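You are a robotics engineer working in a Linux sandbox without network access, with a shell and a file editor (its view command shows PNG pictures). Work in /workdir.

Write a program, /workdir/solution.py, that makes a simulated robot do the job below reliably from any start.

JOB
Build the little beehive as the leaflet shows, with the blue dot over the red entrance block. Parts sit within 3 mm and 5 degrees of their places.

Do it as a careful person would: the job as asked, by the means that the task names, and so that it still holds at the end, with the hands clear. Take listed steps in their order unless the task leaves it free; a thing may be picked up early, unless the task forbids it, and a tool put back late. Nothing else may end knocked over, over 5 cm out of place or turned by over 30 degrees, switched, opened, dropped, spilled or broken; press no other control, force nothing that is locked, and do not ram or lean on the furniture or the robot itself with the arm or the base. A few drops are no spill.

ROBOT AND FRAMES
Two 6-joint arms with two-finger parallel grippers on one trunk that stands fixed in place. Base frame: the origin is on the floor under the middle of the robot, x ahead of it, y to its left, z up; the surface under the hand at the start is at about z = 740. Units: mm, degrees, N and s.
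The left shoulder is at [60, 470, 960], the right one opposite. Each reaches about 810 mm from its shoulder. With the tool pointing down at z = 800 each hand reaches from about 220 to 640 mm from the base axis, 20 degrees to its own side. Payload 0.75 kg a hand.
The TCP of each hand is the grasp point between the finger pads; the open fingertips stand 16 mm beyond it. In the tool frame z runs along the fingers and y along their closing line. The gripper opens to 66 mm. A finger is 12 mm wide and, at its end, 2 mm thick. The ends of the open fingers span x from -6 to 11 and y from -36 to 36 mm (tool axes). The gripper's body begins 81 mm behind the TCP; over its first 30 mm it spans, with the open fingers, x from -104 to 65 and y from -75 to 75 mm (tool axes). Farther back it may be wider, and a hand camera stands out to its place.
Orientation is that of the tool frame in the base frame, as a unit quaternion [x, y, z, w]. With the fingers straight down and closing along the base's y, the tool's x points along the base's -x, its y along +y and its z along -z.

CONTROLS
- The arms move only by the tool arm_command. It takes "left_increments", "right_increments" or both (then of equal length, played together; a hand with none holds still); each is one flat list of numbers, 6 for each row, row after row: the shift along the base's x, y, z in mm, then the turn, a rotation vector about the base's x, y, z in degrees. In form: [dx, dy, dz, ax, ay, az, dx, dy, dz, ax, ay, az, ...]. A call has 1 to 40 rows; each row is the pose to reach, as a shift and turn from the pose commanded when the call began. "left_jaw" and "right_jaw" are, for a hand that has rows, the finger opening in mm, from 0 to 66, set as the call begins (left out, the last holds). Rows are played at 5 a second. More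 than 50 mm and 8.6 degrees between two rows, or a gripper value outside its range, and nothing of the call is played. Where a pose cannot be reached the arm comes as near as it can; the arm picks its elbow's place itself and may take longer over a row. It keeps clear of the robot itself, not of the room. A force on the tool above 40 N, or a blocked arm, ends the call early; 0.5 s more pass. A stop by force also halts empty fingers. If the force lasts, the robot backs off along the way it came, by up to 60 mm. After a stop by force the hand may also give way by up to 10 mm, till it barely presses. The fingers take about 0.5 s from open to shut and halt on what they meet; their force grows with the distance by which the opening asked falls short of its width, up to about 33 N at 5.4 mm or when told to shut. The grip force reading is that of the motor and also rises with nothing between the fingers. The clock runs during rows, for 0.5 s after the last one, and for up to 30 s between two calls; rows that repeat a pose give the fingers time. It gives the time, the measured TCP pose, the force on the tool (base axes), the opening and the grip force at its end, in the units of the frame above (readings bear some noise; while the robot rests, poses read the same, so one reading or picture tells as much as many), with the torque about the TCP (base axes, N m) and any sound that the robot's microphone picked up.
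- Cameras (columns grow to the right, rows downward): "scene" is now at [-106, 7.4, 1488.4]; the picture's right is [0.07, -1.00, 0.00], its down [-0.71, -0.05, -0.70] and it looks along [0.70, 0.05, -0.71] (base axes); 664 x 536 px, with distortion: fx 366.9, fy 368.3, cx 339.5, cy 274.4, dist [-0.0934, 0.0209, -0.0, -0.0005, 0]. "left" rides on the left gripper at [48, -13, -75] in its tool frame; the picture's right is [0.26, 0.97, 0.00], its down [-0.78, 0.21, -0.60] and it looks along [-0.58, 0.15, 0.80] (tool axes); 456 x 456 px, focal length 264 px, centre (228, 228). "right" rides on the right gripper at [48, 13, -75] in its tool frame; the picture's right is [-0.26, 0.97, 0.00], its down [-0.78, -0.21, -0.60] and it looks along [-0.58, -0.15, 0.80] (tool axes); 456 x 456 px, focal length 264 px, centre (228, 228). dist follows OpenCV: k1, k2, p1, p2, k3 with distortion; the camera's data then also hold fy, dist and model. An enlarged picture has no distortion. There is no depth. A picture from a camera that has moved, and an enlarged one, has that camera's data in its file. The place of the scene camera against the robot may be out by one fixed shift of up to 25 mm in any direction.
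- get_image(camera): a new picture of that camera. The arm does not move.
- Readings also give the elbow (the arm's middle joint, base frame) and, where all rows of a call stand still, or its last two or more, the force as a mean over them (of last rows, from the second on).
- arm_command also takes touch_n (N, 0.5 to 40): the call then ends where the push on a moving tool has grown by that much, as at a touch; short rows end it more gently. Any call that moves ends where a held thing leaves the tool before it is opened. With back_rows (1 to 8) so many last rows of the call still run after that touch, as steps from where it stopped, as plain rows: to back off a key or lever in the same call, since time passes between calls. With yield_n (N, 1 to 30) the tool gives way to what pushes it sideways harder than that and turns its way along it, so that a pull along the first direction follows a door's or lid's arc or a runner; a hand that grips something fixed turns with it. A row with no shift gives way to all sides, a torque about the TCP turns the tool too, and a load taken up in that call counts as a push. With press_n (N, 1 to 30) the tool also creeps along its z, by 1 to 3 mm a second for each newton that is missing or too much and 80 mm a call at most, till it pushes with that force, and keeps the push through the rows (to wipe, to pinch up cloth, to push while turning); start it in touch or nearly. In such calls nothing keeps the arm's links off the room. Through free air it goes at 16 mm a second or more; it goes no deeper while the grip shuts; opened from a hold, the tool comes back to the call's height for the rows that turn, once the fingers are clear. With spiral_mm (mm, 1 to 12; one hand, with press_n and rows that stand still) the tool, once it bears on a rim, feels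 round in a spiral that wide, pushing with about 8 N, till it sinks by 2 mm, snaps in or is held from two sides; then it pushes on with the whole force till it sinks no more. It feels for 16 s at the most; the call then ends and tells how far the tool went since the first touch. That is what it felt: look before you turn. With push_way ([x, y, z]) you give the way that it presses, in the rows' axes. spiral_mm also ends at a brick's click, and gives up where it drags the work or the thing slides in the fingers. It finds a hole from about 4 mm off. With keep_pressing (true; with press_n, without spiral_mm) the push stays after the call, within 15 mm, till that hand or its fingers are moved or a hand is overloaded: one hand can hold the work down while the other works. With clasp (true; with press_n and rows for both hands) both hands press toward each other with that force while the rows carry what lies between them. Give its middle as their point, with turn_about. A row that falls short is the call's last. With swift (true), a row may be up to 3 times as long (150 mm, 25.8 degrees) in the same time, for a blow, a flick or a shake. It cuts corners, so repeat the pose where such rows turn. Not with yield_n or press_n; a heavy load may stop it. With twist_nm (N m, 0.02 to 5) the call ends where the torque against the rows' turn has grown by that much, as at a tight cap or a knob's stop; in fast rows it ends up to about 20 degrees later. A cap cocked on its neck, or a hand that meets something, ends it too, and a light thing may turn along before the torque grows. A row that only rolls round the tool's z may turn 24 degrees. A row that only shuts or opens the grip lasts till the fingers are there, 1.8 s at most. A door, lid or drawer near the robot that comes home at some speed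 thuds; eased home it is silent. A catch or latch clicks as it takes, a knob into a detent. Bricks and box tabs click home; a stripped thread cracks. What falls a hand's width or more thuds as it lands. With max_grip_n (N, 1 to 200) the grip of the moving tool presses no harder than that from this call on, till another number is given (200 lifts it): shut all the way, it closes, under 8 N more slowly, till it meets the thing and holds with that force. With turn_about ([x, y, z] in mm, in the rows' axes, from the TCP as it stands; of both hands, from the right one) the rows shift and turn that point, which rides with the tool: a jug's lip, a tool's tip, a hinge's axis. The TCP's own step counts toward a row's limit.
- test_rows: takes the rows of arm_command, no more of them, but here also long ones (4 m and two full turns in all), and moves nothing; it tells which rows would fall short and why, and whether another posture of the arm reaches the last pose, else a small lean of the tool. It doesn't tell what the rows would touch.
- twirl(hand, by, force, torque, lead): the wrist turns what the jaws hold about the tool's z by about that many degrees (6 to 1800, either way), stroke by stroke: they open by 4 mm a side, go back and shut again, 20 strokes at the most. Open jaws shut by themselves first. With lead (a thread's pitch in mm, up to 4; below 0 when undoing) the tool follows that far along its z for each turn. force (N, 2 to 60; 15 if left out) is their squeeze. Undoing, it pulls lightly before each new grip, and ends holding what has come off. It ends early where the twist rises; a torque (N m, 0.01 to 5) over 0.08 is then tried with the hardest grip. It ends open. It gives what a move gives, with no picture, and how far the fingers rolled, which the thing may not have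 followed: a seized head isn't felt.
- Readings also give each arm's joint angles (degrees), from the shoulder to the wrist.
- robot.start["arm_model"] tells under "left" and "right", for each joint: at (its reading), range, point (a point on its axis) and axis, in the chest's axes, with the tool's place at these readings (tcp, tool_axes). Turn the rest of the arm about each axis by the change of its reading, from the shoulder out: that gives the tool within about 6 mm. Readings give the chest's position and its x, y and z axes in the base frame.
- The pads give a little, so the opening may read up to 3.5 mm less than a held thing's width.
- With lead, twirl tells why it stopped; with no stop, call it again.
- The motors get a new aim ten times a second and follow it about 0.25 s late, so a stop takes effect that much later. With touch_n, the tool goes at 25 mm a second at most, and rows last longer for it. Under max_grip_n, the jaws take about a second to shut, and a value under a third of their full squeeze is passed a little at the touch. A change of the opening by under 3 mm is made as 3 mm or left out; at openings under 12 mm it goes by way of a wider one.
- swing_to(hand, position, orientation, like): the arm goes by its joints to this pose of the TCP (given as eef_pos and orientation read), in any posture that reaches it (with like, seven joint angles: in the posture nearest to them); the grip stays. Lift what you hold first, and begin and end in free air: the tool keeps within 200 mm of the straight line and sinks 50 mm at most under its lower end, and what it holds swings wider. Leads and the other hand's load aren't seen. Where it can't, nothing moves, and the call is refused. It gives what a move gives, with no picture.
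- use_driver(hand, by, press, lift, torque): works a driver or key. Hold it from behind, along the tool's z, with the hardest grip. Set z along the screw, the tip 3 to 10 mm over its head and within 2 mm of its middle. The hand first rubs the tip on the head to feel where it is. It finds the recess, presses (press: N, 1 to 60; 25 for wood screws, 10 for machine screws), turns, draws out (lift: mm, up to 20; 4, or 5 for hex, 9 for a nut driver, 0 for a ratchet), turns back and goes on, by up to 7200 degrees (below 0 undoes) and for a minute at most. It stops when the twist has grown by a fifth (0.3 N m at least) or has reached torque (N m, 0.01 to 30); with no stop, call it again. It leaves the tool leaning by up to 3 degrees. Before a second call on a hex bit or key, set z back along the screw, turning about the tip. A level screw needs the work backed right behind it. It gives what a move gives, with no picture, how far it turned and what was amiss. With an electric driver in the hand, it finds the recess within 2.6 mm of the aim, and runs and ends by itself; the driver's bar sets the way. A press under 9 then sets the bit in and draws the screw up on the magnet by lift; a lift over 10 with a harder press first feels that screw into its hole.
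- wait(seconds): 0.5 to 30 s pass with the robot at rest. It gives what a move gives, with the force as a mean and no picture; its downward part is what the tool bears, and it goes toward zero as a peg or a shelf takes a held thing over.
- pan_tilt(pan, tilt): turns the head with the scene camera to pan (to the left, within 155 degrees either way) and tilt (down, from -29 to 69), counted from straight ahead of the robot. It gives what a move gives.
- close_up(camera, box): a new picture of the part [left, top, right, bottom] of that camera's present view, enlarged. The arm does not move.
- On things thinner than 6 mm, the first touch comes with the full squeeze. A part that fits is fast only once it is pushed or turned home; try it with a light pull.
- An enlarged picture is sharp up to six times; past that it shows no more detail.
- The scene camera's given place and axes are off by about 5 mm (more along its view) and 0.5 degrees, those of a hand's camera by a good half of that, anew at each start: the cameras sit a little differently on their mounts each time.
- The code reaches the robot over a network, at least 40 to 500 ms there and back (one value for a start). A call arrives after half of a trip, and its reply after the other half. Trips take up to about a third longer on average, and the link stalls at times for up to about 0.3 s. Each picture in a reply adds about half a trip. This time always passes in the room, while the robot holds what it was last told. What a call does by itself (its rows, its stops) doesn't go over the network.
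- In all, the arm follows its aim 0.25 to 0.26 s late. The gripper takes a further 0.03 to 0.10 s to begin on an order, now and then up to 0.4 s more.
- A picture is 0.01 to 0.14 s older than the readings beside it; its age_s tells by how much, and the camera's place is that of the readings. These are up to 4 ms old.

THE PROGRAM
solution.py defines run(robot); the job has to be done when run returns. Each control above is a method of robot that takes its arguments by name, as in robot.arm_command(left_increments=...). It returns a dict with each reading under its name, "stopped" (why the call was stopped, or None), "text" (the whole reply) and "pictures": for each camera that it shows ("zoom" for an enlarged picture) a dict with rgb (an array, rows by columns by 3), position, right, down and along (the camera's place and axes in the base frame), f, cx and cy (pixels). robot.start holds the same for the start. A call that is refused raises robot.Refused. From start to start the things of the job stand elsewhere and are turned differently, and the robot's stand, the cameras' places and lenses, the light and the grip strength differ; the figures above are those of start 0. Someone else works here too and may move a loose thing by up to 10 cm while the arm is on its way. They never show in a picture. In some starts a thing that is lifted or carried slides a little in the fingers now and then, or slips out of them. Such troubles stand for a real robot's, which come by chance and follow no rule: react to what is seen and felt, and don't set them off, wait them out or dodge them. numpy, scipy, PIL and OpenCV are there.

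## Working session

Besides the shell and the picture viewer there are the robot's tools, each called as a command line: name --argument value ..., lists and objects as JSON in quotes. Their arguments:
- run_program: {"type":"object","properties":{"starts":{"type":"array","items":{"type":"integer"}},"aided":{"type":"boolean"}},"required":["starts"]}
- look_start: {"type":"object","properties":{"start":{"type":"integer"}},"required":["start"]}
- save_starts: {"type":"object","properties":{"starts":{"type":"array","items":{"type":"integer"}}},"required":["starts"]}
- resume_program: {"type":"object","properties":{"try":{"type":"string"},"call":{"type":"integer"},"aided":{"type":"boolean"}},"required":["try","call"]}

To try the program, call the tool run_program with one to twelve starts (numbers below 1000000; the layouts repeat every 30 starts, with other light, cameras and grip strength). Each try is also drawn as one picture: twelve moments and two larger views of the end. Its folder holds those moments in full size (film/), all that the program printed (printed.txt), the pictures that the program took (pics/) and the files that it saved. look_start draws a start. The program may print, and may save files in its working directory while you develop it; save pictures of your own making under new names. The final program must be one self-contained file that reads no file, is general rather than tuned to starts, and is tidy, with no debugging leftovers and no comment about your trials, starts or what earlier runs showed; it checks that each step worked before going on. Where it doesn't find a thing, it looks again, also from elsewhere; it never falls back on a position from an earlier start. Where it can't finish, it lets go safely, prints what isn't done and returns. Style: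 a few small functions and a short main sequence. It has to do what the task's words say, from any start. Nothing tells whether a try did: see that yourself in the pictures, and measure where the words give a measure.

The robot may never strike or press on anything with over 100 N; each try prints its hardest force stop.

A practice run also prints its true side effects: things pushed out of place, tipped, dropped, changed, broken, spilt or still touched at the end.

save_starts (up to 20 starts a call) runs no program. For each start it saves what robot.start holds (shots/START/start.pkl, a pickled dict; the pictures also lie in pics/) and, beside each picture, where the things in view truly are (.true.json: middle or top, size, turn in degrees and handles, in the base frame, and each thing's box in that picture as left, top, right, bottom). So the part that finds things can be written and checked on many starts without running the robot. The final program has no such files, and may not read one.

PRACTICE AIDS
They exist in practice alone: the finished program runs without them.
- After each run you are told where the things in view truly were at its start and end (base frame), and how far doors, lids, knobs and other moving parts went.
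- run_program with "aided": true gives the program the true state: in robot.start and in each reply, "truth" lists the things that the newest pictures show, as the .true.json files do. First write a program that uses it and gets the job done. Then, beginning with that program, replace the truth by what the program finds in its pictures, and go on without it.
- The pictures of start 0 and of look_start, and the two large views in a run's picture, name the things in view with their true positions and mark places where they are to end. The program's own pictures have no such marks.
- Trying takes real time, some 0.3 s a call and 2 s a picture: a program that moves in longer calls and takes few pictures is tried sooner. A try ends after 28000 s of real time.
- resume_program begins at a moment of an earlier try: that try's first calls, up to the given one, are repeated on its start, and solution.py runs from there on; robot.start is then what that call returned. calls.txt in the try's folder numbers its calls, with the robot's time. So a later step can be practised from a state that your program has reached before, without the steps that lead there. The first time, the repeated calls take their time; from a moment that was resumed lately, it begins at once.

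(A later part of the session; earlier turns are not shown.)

```bash
cd /workdir && cat src/d_vision.py src/f_find.py
```

```text
# ---------------------------------------------------------------- fitting models to pictures

class View:
    """A picture together with the camera body that took it."""

    def __init__(self, picture, camera):
        self.rgb, self.camera, self.f = picture['rgb'], camera, picture['f']
        self.centre = np.array([picture['cx'], picture['cy']]) - 0.5
        self.size = np.array(self.rgb.shape[1::-1])
        self.smooth = cv2.GaussianBlur(self.rgb.astype(np.float32) + 20, (0, 0), 0.7)
        self.gradients = {}

    def project(self, points):
        p = apply(inv(self.camera.pose), points)
        depth = np.maximum(p[..., 2], 1)
        return self.centre + self.f * p[..., :2] / depth[..., None], depth

    def rays(self, pixels):
        return unit(np.c_[(pixels - self.centre) / self.f, np.ones(len(pixels))]) @ self.camera.pose[:3, :3].T

    def shows(self, pixels, margin=4):
        return ((pixels > margin) & (pixels < self.size - 1 - margin)).all(-1)

    def gradient(self, scale):
        """Steps of colour to the right and downward at this scale, and their squared size in all and in hue."""
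        if scale not in self.gradients:
            image = cv2.GaussianBlur(np.log(self.rgb.astype(np.float32) + 20), (0, 0), scale)
            gx, gy = (cv2.Sobel(image, -1, k, 1 - k, scale=0.3 * scale) for k in (1, 0))
            ones = np.ones(3, np.float32)
            whole, grey = (gx ** 2 + gy ** 2) @ ones, ((gx @ ones) ** 2 + (gy @ ones) ** 2) / 3
            self.gradients = {scale: (gx, gy, whole, whole - 0.97 * grey)}
        return self.gradients[scale]


def lookup(image, pixels):
    flat = pixels.reshape(len(pixels), -1, 2).astype(np.float32)
    values = cv2.remap(image, flat, None, cv2.INTER_LINEAR, borderMode=cv2.BORDER_REPLICATE)
    return values.reshape(pixels.shape[:-1] + image.shape[2:])


class Edges:
    """Points on those edges of a body that a view should show, with the change of colour across them."""

    def __init__(self, world, view, body):
        self.view, self.body = view, body
        T, eye, shape = body.pose, view.camera.pose[:3, 3], body.shape
        step = np.clip(7 * norm(body.middle - eye) / view.f, 1.5, 8)
        local, edge = shape.outline(step)
        pixels, depth = view.project(apply(T, local))
        facing = np.einsum('nsk,nk->ns', shape.sides[edge], unit(apply(inv(T), eye) - local))
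        crease = np.einsum('nk,nk->n', shape.sides[edge, 0], shape.sides[edge, 1]) < 0.8
        keep = view.shows(pixels) & (depth > 20) & (facing.max(1) > 0) & (crease | (facing.min(1) < 0))
        local, edge, pixels, depth = local[keep], edge[keep], pixels[keep], depth[keep]
        ahead = local + 0.1 * unit(shape.edges[edge, 1] - shape.edges[edge, 0])
        along = view.project(apply(T, ahead))[0] - pixels
        across = unit(along) @ [[0, 1], [-1, 0]]
        offsets = np.array([0, -1.5, 1.5, -4, 4])[:, None, None]
        rays = view.rays((pixels + offsets * across).reshape(-1, 2))
        distance, normal, material = (a.reshape(5, len(local), *a.shape[1:]) for a in cast(world.others(), eye, rays))
        reach = norm(apply(T, local) - eye, axis=1)
        hidden = distance[0] < reach - 0.7
        if shape.materials[0] != ROBOT:
            hidden |= ((material == ROBOT) & (distance < reach - 4)).any(0)
        flat = (material[1] == material[2]) & ((normal[1] * normal[2]).sum(1) > 0.95)
        keep = ~hidden & ~flat & (norm(along, axis=1) > 0.03 * view.f / depth)
        change = COLOURS[material[2]] - COLOURS[material[1]]
        lit = np.where(change.mean(1) > 0, normal[2, :, 2], normal[1, :, 2]) > 0.6
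        sure = lit & (np.abs(change.mean(1)) > 0.4)
        hue = change - change.mean(1, keepdims=True)
        tinted = norm(hue, axis=1) > 0.36 + 0.1 * np.abs(change.mean(1))
        change = np.where(tinted[:, None], hue, change * sure[:, None])
        self.local, self.edge, self.across = local[keep], edge[keep], across[keep]
        self.change = unit(change[keep]).astype(np.float32)
        self.plain, self.tinted = ~(sure | tinted)[keep], tinted[keep]
        self.faint, self.beside = (material[1] == material[2])[keep], material[3:, keep]
        self.scale, self.weak = view.f / depth[keep], np.select([self.faint, self.tinted], [0.05, 0.12], 0.2)

    def __len__(self):
        return len(self.local)

    def pixels(self):
        return self.view.project(apply(self.body.pose, self.local))[0]

    def slopes(self, world, root):
        """How the pixels move with each column of `root`, a motion of the uncertain coordinates."""
        camera, points = self.view.camera.pose, apply(self.body.pose, self.local)
        p = apply(inv(camera), points)
        shifting = (np.eye(2, 3) - (p[:, :2] / p[:, 2:])[..., None] * [0, 0, 1]) @ camera[:3, :3].T
        shifting *= self.view.f / p[:, 2, None, None]
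        turning = np.radians(np.cross(points[:, None], shifting))
        return np.dstack([shifting, turning]) @ ((world.motion(self.body) - world.motion(self.view.camera)) @ root)

    def strength(self, steps, index=slice(None)):
        """How well steps of colour (point, ..., 3) across the edges agree with the expected ones."""
        spread = (slice(None),) + (None,) * (steps.ndim - 2)
        signed = np.einsum('n...k,nk->n...', steps, self.change[index])
        return np.where(self.plain[index][spread], np.sqrt(np.einsum('...k,...k', steps, steps)), signed)

    def measure(self, reach):
        """Offset of the most likely edge in the picture from each point, and how clear that edge is."""
        offsets = np.arange(-reach - 2, reach + 2.1, 0.5)
        line = self.pixels()[:, None] + offsets[:, None] * self.across[:, None]
        along = (self.across @ [[0, 1], [-1, 0]])[:, None]
        profile = sum(lookup(self.view.smooth, line + k * along) for k in (-2, 0, 2)) / 3
        s = self.strength((profile[:, 4:] - profile[:, :-4]) / profile.mean(1, keepdims=True))
        peak = (s[:, 1:-1] >= s[:, :-2]) & (s[:, 1:-1] > s[:, 2:])
        clear = np.maximum(s[:, 1:-1], 0) ** 2
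        clear = peak * clear / (clear + self.weak[:, None] ** 2)
        best = (clear * np.exp(-0.7 * (offsets[3:-3] / reach) ** 2)).argmax(1)
        row = np.arange(len(best))
        a, b, c = s[row, best], s[row, best + 1], s[row, best + 2]
        fine = np.clip((c - a) / (2 * (2 * b - a - c) + 1e-9), -0.5, 0.5)
        return offsets[3:-3][best] + 0.5 * fine, clear[row, best]


def agreement(e, index, offsets, stride):
    """How well the picture shows each edge point at each pixel offset, from 0 to 1."""
    where = e.pixels()[index, None, None] + offsets
    gx, gy, whole, hue = (lookup(image, where) for image in e.view.gradient(max(1.0, 0.55 * stride)))
    across = e.across[index, None, None].astype(np.float32)
    s = np.maximum(e.strength(gx * across[..., :1] + gy * across[..., 1:], index), 0)
    share = s ** 2 / (np.where(e.tinted[index, None, None], hue, whole) + (1.25 * e.weak[index, None, None]) ** 2)
    return np.where(e.view.shows(where, 1), share ** 2, 0.1) * np.where(e.plain[index], 0.6, 1)[:, None, None]


def search(world, edges, root, count=280, half=20):
    """Coarse fit: a swarm of guesses, in units of the columns of `root`, climbs to the best agreement."""
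    shares = np.sqrt([len(e) for e in edges])
    grid = np.stack(np.meshgrid(*[np.arange(-half, half + 1)] * 2), -1)
    maps, slopes, weights = [], [], []
    for e, share in zip(edges, shares / shares.sum()):
        index = RNG.permutation(len(e))[:int(share * count) + 1]
        J = e.slopes(world, root)[index]
        stride = np.clip(np.round(2.8 * np.median(norm(J, axis=2).max(1)) / half), 1, 9)
        maps.append(agreement(e, index, grid * stride, stride))
        slopes.append(J / stride)
        weights.append(np.full(len(index), share / len(index)))
    maps, J, weights = np.vstack(maps).astype(np.float32), np.vstack(slopes), np.hstack(weights)
    squares, ways = np.linalg.eigh(np.einsum('npi,npj->ij', J, J, optimize=True) / len(J))
    telling = squares >= min(0.25, squares[-1])
    sizes, ways = np.sqrt(squares[telling]), ways.T[telling]
    J = (J @ ways.T).transpose(1, 2, 0).astype(np.float32)
    size = 2 * half + 1

    def score(guesses, field):
        u, v = (np.clip(guesses.astype(np.float32) @ j + half + 0.5, 0, size - 1).astype(np.int32) for j in J)
        return field[np.arange(len(maps)) * size ** 2 + v * size + u] @ weights - 0.006 * (guesses ** 2).sum(1)

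    swarm = np.linspace(0, 1, 3000)[:, None] ** 0.2 * 1.3 * RNG.standard_normal((3000, len(sizes)))
    for width, kept in ((3, 60), (2, 30), (1, 12), (0.5, 4)):
        widened = cv2.dilate(maps.reshape(-1, size), np.ones((3, 3) if width > 1 else (1, 1)))
        field = cv2.GaussianBlur(widened, (0, 0), 0.6 * width).ravel()
        values = score(swarm, field)
        order = np.argsort(-values)[:kept]
        swarm, values = swarm[order], values[order]
        stride = 1 / np.sqrt(len(sizes) * (sizes / width) ** 2 + 9)
        for _ in range(8):
            tries = swarm[:, None] + RNG.standard_normal((kept, 480 // kept, len(sizes))) * stride
            scores = score(tries.reshape(-1, len(sizes)), field).reshape(kept, -1)
            better = scores.max(1) > values
            swarm[better], values[better] = tries[better, scores.argmax(1)[better]], scores.max(1)[better]
    return swarm[values.argmax()] @ ways


def refine(world, edges, root, away, reach):
    """One robust least-squares step onto the picture's edges, and the stiffness of the result."""
    offset, clear = np.hstack([e.measure(reach) for e in edges])
    J = np.vstack([np.einsum('np,npk->nk', e.across, e.slopes(world, root)) for e in edges])
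    noise = np.hstack([np.hypot(0.4, 0.25 * e.scale) for e in edges])
    crowd = np.hstack([1 + np.bincount(e.edge)[e.edge] / 2 for e in edges])
    step = np.zeros(len(away))
    for width in (reach / 2, reach / 4, 0, 0):
        miss = (offset - J @ step) / np.maximum(width, 1.5 * noise)
        weight = clear / (1 + miss ** 2) ** 2 / noise ** 2 / crowd
        stiffness = J.T @ (J * weight[:, None]) + np.eye(len(away))
        step = np.linalg.solve(stiffness, J.T @ (weight * offset) - away)
    return step, stiffness


def edges_of(world, views, bodies):
    found = [Edges(world, view, body) for view in views for body in bodies]
    return [e for e in found if len(e) >= 8]


def support(edges):
    """The share of the edge points that the pictures bear out: of all, or of those across x or y if that is less."""
    borne, total = np.array([10., 10., 0.]), np.array([10., 10., 3.])
    for e in edges:
        (offset, clear), ends = e.measure(3), e.body.shape.edges[e.edge]
        weights = np.where(e.faint, 0.3, 1) * (np.abs(unit(ends[:, 1] - ends[:, 0])) < (0.7, 0.7, np.inf)).T
        borne += weights @ (clear * np.exp(-0.5 * (offset / np.hypot(0.9, 0.45 * e.scale)) ** 2))
        total += weights.sum(1)
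    return min(borne / total * (1.12, 1.12, 1))


def fit(world, views, bodies):
    """Move all that is uncertain so that these bodies match the views. Gives their support."""
    state = world.state()
    variances, ways = np.linalg.eigh(world.covariance)
    root = (ways * np.sqrt(np.abs(variances)))[:, variances > 1e-7]
    away, stiffness = np.zeros(root.shape[1]), np.eye(root.shape[1])
    edges = edges_of(world, views, bodies)
    for scale in (1, 0.3):
        if edges:
            away += scale * search(world, edges, scale * root)
            world.restore(state, root @ away)
            edges = edges_of(world, views, bodies)
    for reach in (7, 5, 3) if edges else ():
        step, stiffness = refine(world, edges, root, away, reach)
        away += step
        world.restore(state, root @ away)
    world.covariance = root @ inv(stiffness) @ root.T
    return support(edges)


# ---------------------------------------------------------------- finding things anywhere on the table

CELL = 6
AREA = np.stack(np.meshgrid(np.arange(140, 900, CELL), np.arange(-680, 740, CELL), indexing='ij'), -1)
NOWHERE = move(z=-5000)
LOOKS_LIKE = np.eye(len(COLOURS), dtype=np.float32)
LOOKS_LIKE[[WOOD, WHITE, GREY, GREY, COMB, COMB, COMB], [WHITE, GREY, ROBOT, WHITE, ROBOT, TABLE, WOOD]] = 0.8, *[0.5] * 6
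IN_ODD_LIGHT = LOOKS_LIKE.copy()
IN_ODD_LIGHT[[TABLE, WOOD, WHITE, WHITE, WHITE], [WOOD, TABLE, WOOD, RED, COMB]] = 0.6


def area_pixels(view, height):
    return view.project(np.dstack([AREA, np.full(AREA.shape[:2], TABLE_Z + height)]))[0]


def within(cells, points):
    """Which of the points lie over these cells of the area."""
    i, j = np.clip((points[:, :2] - AREA[0, 0]) / CELL + 1, 0, np.array(cells.shape) + 1).astype(int).T
    return np.pad(cells, 1)[i, j] > 0


def colour_labels(view):
    """For each pixel the material nearest to its colour, judged against the colour of the table."""
    def nearest(colours, table):
        costs = [(colours - c).var(-1) + 0.03 * (colours - c).mean(-1) ** 2 for c in COLOURS - COLOURS[TABLE] + table]
        return np.argmin(costs, axis=0).astype(np.uint8)

    colours, pixels = np.log(view.smooth), area_pixels(view, 0)[15:-30, 30:-20]
    samples, table = lookup(colours, pixels)[view.shows(pixels)], COLOURS[TABLE]
    for _ in range(4):
        table = np.median(np.vstack([samples[nearest(samples, table) == TABLE], table]), axis=0)
    return nearest(colours, table)


def table_top(view, labels):
    """Which cells of the area lie within the outline of the table."""
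    pixels = area_pixels(view, 0)
    bare = np.uint8((lookup(np.float32(labels == TABLE), pixels) > 0.5) & view.shows(pixels))
    _, patches, stats, _ = cv2.connectedComponentsWithStats(cv2.morphologyEx(bare, cv2.MORPH_OPEN, np.ones((5, 5))))
    cells = cv2.findNonZero(np.uint8((patches > 0) & (stats[patches, cv2.CC_STAT_AREA] > 300)))
    return np.zeros_like(bare) if cells is None else cv2.fillConvexPoly(np.zeros_like(bare), cv2.convexHull(cells), 1)


def safe_ground(top, bodies):
    """The cells between these bodies, and those close to them that lie well within the table's outline."""
    cells = (np.vstack([apply(body.pose, body.shape.corners) for body in bodies])[:, 1::-1] - AREA[0, 0, ::-1]) / CELL
    inside = cv2.fillConvexPoly(np.zeros_like(top), cv2.convexHull(cells.astype(np.int32)), 1)
    return inside | cv2.dilate(inside, np.ones((17, 17))) & cv2.erode(top, np.ones((7, 7)))


def likely_spots(world, view, labels, body, count=5):
    """Places where a patch of the body's colour and size shows that no other body accounts for."""
    likeness = LOOKS_LIKE[[b.shape.materials[0] for b in world.riders(body)]].max(0)
    pixels = area_pixels(view, body.shape.middle[2])
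    mask = lookup(likeness[labels], pixels) * view.shows(pixels) * table_top(view, labels)
    mask[mask > 0] *= cast(world.others(), view.camera.pose[:3, 3], view.rays(pixels[mask > 0]))[2] == TABLE
    size = body.shape.radius / CELL
    heat = cv2.GaussianBlur(mask, (0, 0), 0.4 * size) - 0.7 * cv2.GaussianBlur(mask, (0, 0), 0.8 * size)
    least = max(0.02, 0.3 * heat.max())
    for _ in range(count):
        if heat.max() > least:
            spot = AREA[np.unravel_index(heat.argmax(), heat.shape)]
            heat[norm(AREA - spot, axis=2) < 0.8 * body.shape.radius] = 0
            yield spot


def rating(edges, labels, offsets=np.zeros((1, 1, 2)), stride=1):
    """How well the picture shows these edges and the colours beside them, at each pixel offset."""
    count = sum(map(len, edges))
    every, scores = slice(None, None, 1 + count * offsets.size // 300000), [np.zeros((1, *offsets.shape[:2]))]
    for e in edges:
        scores.append(agreement(e, every, offsets, stride))
        for side, material in zip((-4, 4), e.beside):
            where = (e.pixels() + side * e.across)[every, None, None] + offsets + 0.5
            u, v = np.moveaxis(np.clip(where, 0, e.view.size - 1).astype(int), -1, 0)
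            scores[-1] += 0.25 * LOOKS_LIKE[material[every, None, None], labels[v, u]]
    return np.vstack(scores).mean(0) * count / (count + 25)


def slide(world, view, labels, body, T, half=14):
    """Slide the body over the table from pose T to where it agrees best with the view."""
    world.put(body, T)
    (pixel,), (depth,) = view.project([body.middle])
    stride = np.clip(np.round(0.6 * body.shape.radius * view.f / depth / half), 1, 9)
    grid = stride * np.stack(np.meshgrid(*[np.arange(-half, half + 1)] * 2), -1)
    scores = rating(edges_of(world, [view], world.riders(body)), labels, grid, stride)
    ray, eye = view.rays(pixel + grid.reshape(-1, 2)[[scores.argmax()]])[0], view.camera.pose[:3, 3]
    return scores.max(), move(*eye + ray * (body.middle - eye)[2] / min(ray[2], -0.1) - body.middle) @ T


def fits_from(world, views, body, guesses, spread, merit):
    """Fit the body from each guess. Gives support, pose and state of each fit, those with most support and merit first."""
    start, results = world.state(), []
    for T in guesses:
        world.put(body, T, body.parent)
        world.loosen(body, spread)
        borne = fit(world, views, world.riders(body))
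        results.append((borne + merit(), borne, body.pose, world.state()))
        world.restore(start)
    return [result[1:] for result in sorted(results, key=lambda result: -result[0])] + [(0, body.pose, start)]


def best_fit(world, views, body, guesses, spread, merit=lambda: 0):
    borne, _, state = fits_from(world, views, body, guesses, spread, merit)[0]
    world.restore(state)
    return borne


def locate(world, view, body, stances):
    """Search the whole view for the body, resting on the table in one of these stances. Gives its support."""
    world.put(body, NOWHERE)
    labels = colour_labels(view)
    guesses = [move(*spot, TABLE_Z) @ stance for spot in likely_spots(world, view, labels, body) for stance in stances]
    for kept in (16, 6):
        slid = sorted((slide(world, view, labels, body, T) for T in guesses), key=lambda guess: -guess[0])
        guesses = [T for _, T in slid[:kept]]
    return best_fit(world, [view], body, guesses, (8, 8, 0.1, 0, 0, 5),
                    lambda: 2 * rating(edges_of(world, [view], world.riders(body)), labels).item())


# ---------------------------------------------------------------- finding a part that lies any way up

@cache
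def silhouettes(shape):
    """Many directions, and from each the points and materials of a shape that an even bundle of rays meets."""
    grid = shape.radius * np.stack(np.meshgrid(*[np.linspace(-1, 1, 20)] * 2), -1).reshape(-1, 2)
    turns, points, materials = random_turns(600)[:, :3, :3], [], []
    for R in turns:
        eye = 700 * R[:, 2]
        rays = unit(grid @ R[:, :2].T - eye)
        distance, _, material = shape.cast(shape.middle + eye, rays)
        met = distance.argsort()[:170]
        points.append(eye + rays[met] * np.minimum(distance[met, None], 1000))
        materials.append(material[met])
    return turns[:, :, 2], np.float32(points), np.array(materials)


def explainer(world, view, body):
    """A function that tells for many poses of the body's middle how much of the view's colours only the body explains."""
    (columns, rows), eye = view.size // 4, view.camera.pose[:3, 3]
    grid = 4 * np.stack(np.meshgrid(range(columns), range(rows)), -1).reshape(-1, 2)
    depth, _, expected = cast(world.others(body), eye, view.rays(grid))
    labels, (ways, points, materials) = colour_labels(view)[grid[:, 1], grid[:, 0]], silhouettes(body.shape)
    beyond = (expected == TABLE) & ~within(world.table, eye + depth[:, None] * view.rays(grid))
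    gains = (LOOKS_LIKE ** 2)[:, labels] - np.where(beyond, 1, IN_ODD_LIGHT[expected, labels])
    gains[TABLE], distance = 0, norm(body.middle - eye)

    def explained(poses):
        T = np.float32(inv(view.camera.pose) @ poses)
        side = (np.einsum('nji,nj->ni', T[:, :3, :3], T[:, :3, 3]) @ ways.T).argmin(1)
        p = points[side] @ T[:, :3, :3].transpose(0, 2, 1) + T[:, None, :3, 3]
        pixels = view.centre + view.f * p[..., :2] / np.maximum(p[..., 2:], 1)
        shown = view.shows(pixels)
        cells = shown * ((pixels / 4 + 0.5).astype(int) @ (1, columns))
        gaps = shown * (depth[cells] - norm(p, axis=2))
        afloat = np.clip(np.where(shown, gaps, gaps.max(1, keepdims=True)).min(1) - 15, 0, 500) / 150
        size = np.minimum(distance / norm(T[:, :3, 3], axis=1), 1.4) ** 2 / 100
        return size * (gains[materials[side], cells] * (gaps > 0)).sum(1) - afloat
    return explained


def tumble(score, centre, spread, count=500):
    """Poses about a centre, turned any way, climb to a high score. Gives the best of those that differ."""
    swarm, values, found = random_turns(count), np.full(count, -np.inf), []
    swarm[:, :3, 3] = RNG.normal(centre, spread, (count, 3))
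    for step in np.geomspace(40, 2, 45):
        nudges = random_turns(10 * count, step)
        nudges[:, :3, 3] = RNG.normal(0, 0.6 * step, (len(nudges), 3))
        tries = np.repeat(swarm, 10, axis=0) @ nudges
        scores = score(tries) - 0.01 * (norm(tries[:, :3, 3] - centre, axis=1) / spread) ** 2
        best = scores.reshape(-1, 10).argmax(1) + 10 * np.arange(count)
        better = scores[best] > values
        swarm[better], values[better] = tries[best[better]], scores[best[better]]
    for T in swarm[np.argsort(-values)]:
        if len(found) < 30 and all(apart(T, U, 25, 25) > 1 for U in found):
            found.append(T)
    return found


def locate_fallen(world, views, body, spread, hunches):
    """Search these views for the body about its believed place, and at these poses. Gives its support."""
    def score(poses):
        return sum((explained(poses) / len(views) for explained in explainers), np.zeros(len(poses)))

    def merit():
        gap = leeway([(body.shape, body.pose)], world.others(body), 30)
        return score((body.pose @ middle)[None])[0] - max(gap / 150, -gap / 40)

    explainers, middle = [explainer(world, view, body) for view in views], move(*body.shape.middle)
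    guesses = [T @ inv(middle) for T in tumble(score, body.middle, spread)]
    best = [T for _, T, _ in fits_from(world, views, body, hunches + guesses, np.full(6, 9), merit)[:8]]
    turned = [best[0] @ middle @ pose(turn=turn) @ inv(middle) for turn in Rotation.create_group('O').as_rotvec(degrees=True)]
    return best_fit(world, views, body, hunches + best + turned, np.full(6, 5), merit)
```

```bash
cd /workdir && cat src/h_skill.py src/i_main.py
```

```text
# ---------------------------------------------------------------- looking

ON_TABLE = np.array([1, 1, 0.05, 0.02, 0.02, 0.5])
IN_SLOT = np.array([0.5, 1.5, 0.2, 0.2, 1.5, 0.4])
IN_HAND = np.array([1, 0.15, 1, 0.5, 1.2, 0.4])
LOOKOUTS = [((400, 360, 1040), 60, 30), ((330, 140, 1030), 10, 40), ((390, 200, 1040), -110, 30),
            ((330, 120, 1020), 180, 20), ((500, 150, 1050), -80, 25), ((540, 400, 1050), -60, 25)]
SEEN, WELL_SEEN, CLEARLY_SEEN = 0.37, 0.5, 0.6


class Rig:
    """The robot, and the things of the job."""

    def __init__(self, robot):
        self.world = world = World()
        stand = world.add('stand', spread=(12, 12, 0, 0, 0, 0.4))
        self.arms = [Arm(robot, world, name, stand) for name in ('left', 'right')]
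        world.add('trunk', parent=self.arms[0].base)
        for arm in self.arms[::-1]:
            arm.swing_to_rest()
        robot.pan_tilt(pan=5, tilt=52)
        picture = robot.get_image(camera='scene')['pictures']['scene']
        turn = Rotation.from_matrix(np.transpose([picture[k] for k in ('right', 'down', 'along')])).as_rotvec(degrees=True)
        self.scene = Camera(robot, 'scene', world.add('eye', pose(picture['position'], turn), None, (11, 11, 13, 0.5, 0.5, 0.5)))
        self.things = {name: world.add(name, NOWHERE, None, np.zeros(6))
                       for name in ('roof', 'feeder', 'leaflet', 'box', 'rack', 'floor', 'board', 'block')}
        self.things['screen'] = world.add('screen', RACK_SLOTS['screen'][0] @ ry(3), self.things['rack'], IN_SLOT)
        self.frames = [world.add('frame', T, self.things['rack'], IN_SLOT) for T in RACK_SLOTS['frame']]
        self.ground, self.setbacks, self.troubles = None, 0, (Trouble, robot.Refused)

    def other(self, arm):
        return self.arms[arm is self.arms[0]]

    def holder(self, part):
        return next((arm for arm in self.arms if arm.load is part), None)

    def around(self, *parts):
        """Shape and pose of everything but the arms and these parts."""
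        return self.world.others(*parts, *[arm.links[0] for arm in self.arms])

    def loose(self):
        return [body for body in (*self.things.values(), *self.frames) if body.parent is None]

    def stand_of(self, part):
        return next(body for body in self.loose() if part.rides_on(body))


def outline_of(*bodies):
    return np.vstack([apply(body.pose, body.shape.points) for body in bodies])


def views_of(points, cameras, margin=25):
    return [view for view in (camera.view(points, margin) for camera in cameras) if view]


def track(world, views, body, spread, frame=None):
    """Fit a body that should be near its believed place, and farther off if it is not. Gives its support."""
    start, results = world.state(), []
    for factor, doubt in ((1, 0), (3, 0.02), (8, 0.05)):
        world.restore(start)
        world.loosen(body, factor * spread, frame)
        results.append((fit(world, views, world.riders(body)) - doubt, world.state()))
        if results[-1][0] > CLEARLY_SEEN:
            break
    borne, state = max(results, key=lambda result: result[0])
    world.restore(state if borne > SEEN else start)
    return borne


def go_to_lookout(arm, lookout):
    (x, y, z), heading, tilt = lookout
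    travel(arm, Reach(arm).angles(tool((x, y * arm.side, z), heading * arm.side, tilt)))


def retire(arm):
    if np.abs(arm.angles - arm.rest).max() > 5:
        travel(arm, arm.rest)


def open_wide(arm):
    if arm.opening < WIDE - 5:
        arm.grip(WIDE)


def vantages(rig, body):
    """The scene camera with the arms out of its way, then the cameras of the free hands from place to place."""
    for arm in rig.arms:
        if arm.load is not body:
            retire(arm)
    yield rig.scene
    for arm in rig.arms:
        for lookout in () if arm.load else LOOKOUTS[3:] + LOOKOUTS[:3]:
            go_to_lookout(arm, lookout)
            open_wide(arm)
            yield arm.camera
        retire(arm)


def dot_is_wrong(world, view, box):
    """Whether the view shows the blue dot on the box's back, or none on its front."""
    spots, eye = apply(box.pose, [(0, -66, 45), (0, 66, 45)]), view.camera.pose[:3, 3]
    pixels = view.project(spots)[0]
    seen = view.shows(pixels) & (cast(world.others(), eye, unit(spots - eye))[0] > norm(spots - eye, axis=1))
    red, _, blue = lookup(view.smooth, pixels).T
    return (seen & ((blue > 1.4 * red) != (True, False))).any()


def spot(rig, camera, view, body):
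    """Look for a body all over one view, and make sure of it in an enlarged one."""
    world, yaws = rig.world, range(-130, -49, 10) if body.name == 'leaflet' else range(0, 360, 12)
    if locate(world, view, body, [rz(yaw) for yaw in yaws]) > 0.15:
        views, turns = views_of(outline_of(*world.riders(body)), [camera]), [0, 180] if body.name == 'floor' else [0]
        if body.name == 'box' and any(dot_is_wrong(world, near, body) for near in views):
            turns = [180]
        if best_fit(world, views, body, [body.pose @ rz(turn) for turn in turns], 6 * ON_TABLE) > SEEN:
            return True
    world.put(body, NOWHERE)
    return False


def find_standing(rig, body):
    return any(spot(rig, camera, camera.view(), body) for camera in vantages(rig, body))


def make_sure_of(rig, part, hunch):
    """Look with all cameras at where a fallen part seems to lie. Tells whether it is seen to rest there."""
    for arm in rig.arms:
        if not arm.load:
            travel(arm, viewpoint(rig, arm, outline_of(part), rig.world.others(arm.links[0])))
            open_wide(arm)
    world, start = rig.world, rig.world.state()
    views = views_of(outline_of(part), [rig.scene, *[arm.camera for arm in rig.arms]], 70)
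    borne, solids = locate_fallen(world, views, part, 45, [hunch, part.pose]), solids_of([part])
    if borne < WELL_SEEN or abs(leeway(solids, world.others(part), 30)) > 3.5:
        world.restore(start)
        world.put(part, solids[0][1], part.parent)
        return False
    if not part.parent and room(solids, solids_of(world.riders(rig.things['floor']))) < 3:
        world.put(part, part.pose, rig.things['floor'])
    return True


def find_fallen(rig, part):
    """Look for a part that may lie any way up, first near its believed place."""
    world, hunch = rig.world, part.pose
    for camera in vantages(rig, part):
        for spread in (90, 0, 200) if camera is rig.scene else (150,):
            world.put(part, hunch, part.parent)
            views = views_of(outline_of(part), [camera], 2 * spread)
            if not spread or (views and locate_fallen(world, views, part, spread, [hunch]) > SEEN):
                if make_sure_of(rig, part, hunch) or make_sure_of(rig, part, hunch):
                    return True
    return False


def find(rig, body):
    searches = [find_standing] * (body.name not in RACK_SLOTS and not rig.holder(body))
    searches.insert(not (body.fell or rig.setbacks), find_fallen)
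    hunch, parent = body.pose, rig.holder(body) and body.parent
    for search in searches if body.name in HOLDS and hunch[2, 3] > 0 else [find_standing] * 2:
        rig.world.put(body, hunch, parent)
        if search(rig, body):
            body.lost = False
            return
    rig.world.put(body, hunch, parent)
    raise Missing(f'the {body.name} is nowhere to be seen')


def best_of(count, world, attempt):
    """Make a fit several times over, and keep the one with the most support."""
    start, results = world.state(), []
    for _ in range(count):
        results.append((attempt(), world.state()))
        world.restore(start)
    world.restore(max([(SEEN, start), *results], key=lambda result: result[0])[1])


def calibrate(rig, arm):
    """Learn where the hand camera sits from the fingers, and the arm's errors from the things on the table."""
    def fit_things():
        borne = 0
        for k in RNG.permutation(len(views)):
            arm.assume(postures[k])
            borne += fit(rig.world, [views[k]], [b for b in (*rig.things.values(), *rig.frames) if b.name != 'leaflet'])
        arm.assume(postures[-1])
        return borne / len(views)

    postures, views = [], []
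    for lookout in LOOKOUTS[:4]:
        go_to_lookout(arm, lookout)
        postures.append(arm.angles)
        views.append(arm.camera.view())
    best_of(3, rig.world, lambda: fit(rig.world, views, arm.fingers[:2]))
    best_of(3, rig.world, fit_things)
    retire(arm)


def survey(rig):
    view = rig.scene.view()
    rig.world.table = table_top(view, colour_labels(view))
    missing = [body for body in rig.loose() if not spot(rig, rig.scene, view, body)]
    for arm in rig.arms:
        calibrate(rig, arm)
    for body in missing:
        find(rig, body)
    rig.ground = safe_ground(rig.world.table, rig.loose())


def review(rig):
    """Find anew whatever was lost or no longer stands where it did."""
    view = rig.scene.view()
    for body in rig.loose():
        edges = edges_of(rig.world, [view], rig.world.riders(body))
        body.lost |= sum(map(len, edges)) > body.shape.radius / 2 and support(edges) < 0.25
    for body in sorted(rig.world.solids, key=attrgetter('fell')):
        if body.lost:
            find(rig, body)


def follow(world, views, body, spread, frame=None):
    if track(world, views, body, spread, frame) < SEEN:
        body.lost = True
        raise Trouble(f'the {body.name} is not where it was')


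def watch_load(arm, views, factor):
    """See how the part lies in the fingers."""
    follow(arm.world, views, arm.load, factor * IN_HAND, arm.hand.pose @ PAD)


def watch_part(rig, part, cameras):
    """See where a part is, whether it stands on the table, sits in something or is held."""
    views = views_of(outline_of(part), cameras)
    if rig.holder(part):
        return watch_load(rig.holder(part), views, 1.5)
    follow(rig.world, views, rig.stand_of(part), ON_TABLE)
    if part.parent or part.fell:
        follow(rig.world, views, part, IN_SLOT, part.pose)


# ---------------------------------------------------------------- handling

FEELERS = np.array([(0, 0), (0, 0), (1, 1), (-1, -1), (0, 0), (1, -1), (-1, 1), (0, 0), (2, 2), (-2, -2), (2, -2), (-2, 2)]) * 0.8


def make_way(arm, solids, gap=60):
    if room(Reach(arm).solids(arm.angles), solids, gap) < gap:
        retire(arm)


def advance(rig, arm, T):
    """Travel to a tool pose with the right of way over the other arm, unless that has a load."""
    other, reach = rig.other(arm), Reach(arm)
    parked = Reach(other).solids(other.angles if other.load else other.rest)
    path = free_way(arm, reach.angles(T), rig.around() + parked)
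    if not other.load:
        make_way(other, [solid for angles in path for solid in reach.solids(angles)], 30)
    arm.play(path)


def swept(visit, part, T, lift):
    """What the arm and the part take up on a visit to pose T."""
    reach, grip = visit.reach, visit.grasp.local
    return [solid for U in stations(reach.arm, part, T, grip, lift)
            for solid in (*reach.limbs(reach.angles(U)), *fingers_at(U, WIDE), (part.shape, U @ inv(grip)))]


def close_on(rig, arm, part, grasp, jaw):
    """Bring the open hand to the part, steered by the cameras, and take hold of it."""
    cameras, expected = [arm.camera, rig.scene], part.pose
    advance(rig, arm, part.pose @ grasp.local @ BACK)
    arm.grip(jaw)
    for back, tolerance in ((22, 2.5), (0, 1.1)):
        watch_part(rig, part, cameras)
        if apart(expected, part.pose, 15, 10) > 1:
            raise Trouble(f'the {part.name} has moved')
        arm.settle(part.pose @ grasp.local @ move(z=-back), tolerance)
    arm.grip(0)
    if not max(grasp.width - abs(grasp.slant) - 4, 0.8) < arm.opening < grasp.width + abs(grasp.slant) + 3:
        raise Trouble(f'the {arm.name} hand missed the {part.name}')
    arm.load, arm.held_width = part, 0 if grasp.slant else arm.opening
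    rig.world.put(part, slanted(arm.hand.pose, grasp.slant) @ inv(arm.hand.pose) @ part.pose, arm.hand)
    rig.world.loosen(part, (0.7, 1, 0.7, 2, 1, 1.5), arm.hand.pose @ PAD)


def let_go(arm, jaw):
    arm.load = None
    arm.grip(min(jaw, WIDE))
    arm.line(arm.hand.pose @ BACK)


def lift_out(arm):
    """Raise the load till it is clear of all that stands close by."""
    part, T, lift = arm.load, arm.load.pose, lift_for(arm.world, arm.load, arm.load.pose)
    for height in np.arange(lift, 3, -45)[::-1]:
        arm.line(hover(arm, part, T, inv(part.local), height), 7, free=height == lift)
    arm.settle(hover(arm, part, T, inv(part.local), max(lift, 0)), 5)


def pick(rig, part, visit):
    arm = visit.reach.arm
    make_way(rig.other(arm), swept(visit, part, part.pose, lift_for(rig.world, part, part.pose)))
    close_on(rig, arm, part, visit.grasp, visit.jaw)
    lift_out(arm)


def hand_over(rig, part, meeting, visit):
    giver, taker = rig.holder(part), visit.reach.arm
    advance(rig, giver, meeting @ inv(part.local))
    watch_part(rig, part, [giver.camera, rig.scene])
    if apart(meeting, part.pose, 25, 12) > 1:
        raise Trouble(f'the {part.name} has turned in the fingers')
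    close_on(rig, taker, part, visit.grasp, min(visit.grasp.width + max(PLAYS), WIDE))
    let_go(giver, giver.opening + 14)


def look_at_seat(rig, arm, seat, factor):
    """See with all three cameras how the held part stands to its seat."""
    lower = apply(seat.pose(max(0, seat.height(arm.load) - 50)), arm.load.shape.points)
    views = views_of(np.vstack([outline_of(arm.load), lower]), [arm.camera, rig.other(arm).camera, rig.scene])
    if seat.on:
        follow(rig.world, views, rig.stand_of(seat.on), 0.5 * ON_TABLE)
    watch_load(arm, views, factor)


def sink(arm, seat, offset):
    """Lower the part in short steps, aiming deeper where it rubs, till it catches or is home. Tells whether it is home."""
    lag, height = 0, seat.height(arm.load)
    while True:
        gate = max(g for g in (*seat.gates, -np.inf) if g < height + 1.5)
        goal = max(gate - 5 if height < gate + 8 else max(gate + 4, height - 16), -1.5)
        arm.line(move(z=-lag) @ seat.aim(arm, goal, offset), 3.5, free=False)
        height = seat.height(arm.load)
        lag = max(0, lag + height - goal)
        if (goal < 0 and height < 2) or lag > (3 if abs(height - gate) < 2 else 12):
            return height < 2


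def centre(arm, seat):
    """Where the part has come down beside the middle of its seat, raise it a little and set it down again."""
    offset = np.zeros(2)
    for tolerance in (1.2, 1.3, 1.5, 1.7):
        if norm(seat.miss(arm.load)[:2]) > tolerance:
            arm.line(seat.aim(arm, 4, offset), 3.5, free=False)
            offset -= 0.5 * seat.miss(arm.load)[:2]
            arm.line(seat.aim(arm, -1.5, offset), 2.5, free=False)
            offset -= 0.3 * seat.miss(arm.load)[:2]


def insert(rig, arm, seat):
    """Lower the part into its seat. Where it catches, raise it a little, look again and feel round."""
    part, height = arm.load, seat.gates[0] + 6
    look_at_seat(rig, arm, seat, 2)
    arm.settle(seat.aim(arm, max(height, seat.height(part))), 2)
    for count, offset in enumerate(FEELERS):
        arm.line(seat.aim(arm, height), 5, free=count == 0)
        if not offset.any():
            look_at_seat(rig, arm, seat, 1)
        if height > seat.gates[0] + 2:
            arm.settle(seat.aim(arm, height - 1.5, offset))
        if sink(arm, seat, offset):
            return centre(arm, seat)
        height = seat.height(part) + 6
    raise Trouble(f'the {part.name} does not go into its place')


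def place(rig, part, visit):
    arm, seat, lift = visit.reach.arm, visit.seat, lift_for(rig.world, part, visit.seat.pose())
    watcher, solids = rig.other(arm), swept(visit, part, seat.pose(), lift)
    points = apply(seat.pose(seat.gates[0] + 7), part.shape.points)
    post = viewpoint(rig, watcher, points, rig.around() + [solid for solid in solids if solid[0] is not part.shape], solids)
    advance(rig, arm, seat.aim(arm, lift))
    travel(watcher, post)
    open_wide(watcher)
    insert(rig, arm, seat)
    rig.world.put(part, part.pose, seat.on)
    rig.world.loosen(part, (1.5, 1.5, 1.5, 1, 1, 1))
    let_go(arm, visit.jaw)
    watch_part(rig, part, [arm.camera, watcher.camera, rig.scene])


def fallen(rig, part):
    """Where the part would come to rest if it fell straight down."""
    T, obstacles = part.pose, rig.around(part)
    while leeway([(part.shape, move(z=-3) @ T)], obstacles, 0) > -2:
        T = move(z=-3) @ T
    return T


def lower_loads(rig):
    """Leave what the hands hold on whatever lies under it."""
    for arm, part in [(arm, arm.load) for arm in rig.arms if arm.load]:
        arm.line(fallen(rig, part) @ inv(part.local), 5, free=False)
        rig.world.put(part, part.pose)
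        let_go(arm, arm.opening + 14)


def withdraw(rig, arm):
    """Take the hand out of whatever it was doing, with its load if it still has one."""
    if arm.load:
        return lift_out(arm)
    if room(fingers_at(arm.hand.pose, arm.opening), rig.world.others(arm.links[0]), 40) < 40:
        let_go(arm, max(arm.opening + LEAST_PLAY, 14))
    retire(arm)


def recover(rig):
    for arm in rig.arms:
        arm.read(arm.robot.wait(seconds=0.5))
        if arm.load and not arm.holds():
            rig.world.put(arm.load, fallen(rig, arm.load))
            arm.load.lost = arm.load.fell = True
            arm.load = None
    for arm in sorted(rig.arms, key=lambda arm: arm.load is not None):
        withdraw(rig, arm)


# ---------------------------------------------------------------- the job

class Step:
    """One of some like parts is to sit on another body; all but the box may face either way."""

    def __init__(self, parts, on, local, gates):
        self.parts, self.fitted, self.tries = parts, None, 0
        self.seats = [Seat(on, local @ rz(turn), gates) for turn in ([0] if parts[0].name == 'box' else [0, 180])]

    def misfit(self, part):
        middle = move(*part.shape.middle)
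        return min(apart(seat.pose() @ middle, part.pose @ middle, 3, 4.6) for seat in self.seats)

    def is_done(self):
        limit = 1.5 if self.fitted else min(0.48 + 0.05 * self.tries, 1)
        self.fitted = next((part for part in self.parts if self.misfit(part) < limit and not part.lost), None)
        return self.fitted is not None


def leaflet_steps(rig):
    things = {name: [body] for name, body in rig.things.items()}
    floor, box = rig.things['floor'], rig.things['box']
    return [Step(things['block'], floor, move(0, -57.5, 23.8), [16]),
            Step(things['box'], floor, move(z=39.7), [12]),
            Step(things['screen'], box, move(50, 0, -16), [108, 83]),
            Step(things['feeder'], floor, move(74.4, 0, 23.7), [126, 100]),
            *[Step(rig.frames, box, move(x, 0, 5.8), [26, 7]) for x in (-80, 32, -52, 4, -24)],
            Step(things['board'], box, move(z=105), [5]),
            Step(things['roof'], box, move(z=95), [20])]


def handiest(rig, parts, seats):
    """Of some like parts the one to take next, and the plan for it."""
    options = []
    strays = sorted((part for part in parts if part.parent is not rig.things['rack']), key=lambda part: not rig.holder(part))
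    for part in strays[:1] or parts:
        if all(plan.cost > 5.5 for _, plan in options):
            options += [(part, plan) for plan in [choose_plan(rig, part, seats)] if plan]
    return min(options, key=lambda option: option[1].cost) if options else clearing_plan(rig, part, seats)


def carry(rig, part, plan):
    """Follow a plan, as far as it holds good: a part that was taken on the slant needs a new one."""
    if not rig.holder(part):
        pick(rig, part, plan.take)
    if not plan.take.grasp.slant:
        for meeting, visit in plan.passes:
            hand_over(rig, part, meeting, visit)
        place(rig, part, plan.leave)


def free_hands(rig, but=()):
    """Set down what the hands hold, unless it is one of these parts."""
    for arm in rig.arms:
        if arm.load and arm.load not in but:
            carry(rig, *handiest(rig, [arm.load], list(islice(free_seats(rig, arm.load, []), 10))))


def build(rig, steps):
    """Work on the first step that is not done, till none is left or one has been tried too often."""
    step, shaken = steps[0], False
    while step.tries < 9:
        try:
            if shaken:
                recover(rig)
            review(rig)
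            left = [step for step in steps if not step.is_done()]
            if not left:
                return
            step, rig.setbacks = left[0], max(0, left[0].tries - 2)
            parts = [part for part in step.parts if all(part is not other.fitted for other in steps)]
            free_hands(rig, parts)
            carry(rig, *handiest(rig, parts, step.seats))
            shaken = False
        except rig.troubles as trouble:
            print(f'Setback: {trouble}.')
            shaken = True
        step.tries += 1


def run(robot):
    rig = Rig(robot)
    steps = leaflet_steps(rig)
    try:
        survey(rig)
        build(rig, steps)
    except (Missing, *rig.troubles) as trouble:
        print(f'Giving up: {trouble}.')
    for tidy in (recover, free_hands, lower_loads, recover):
        with suppress(*rig.troubles):
            tidy(rig)
    left = [step.parts[0].name for step in steps if not step.is_done()]
    print(f'Not in place: {", ".join(left)}.' if left else 'The hive is built.')
```

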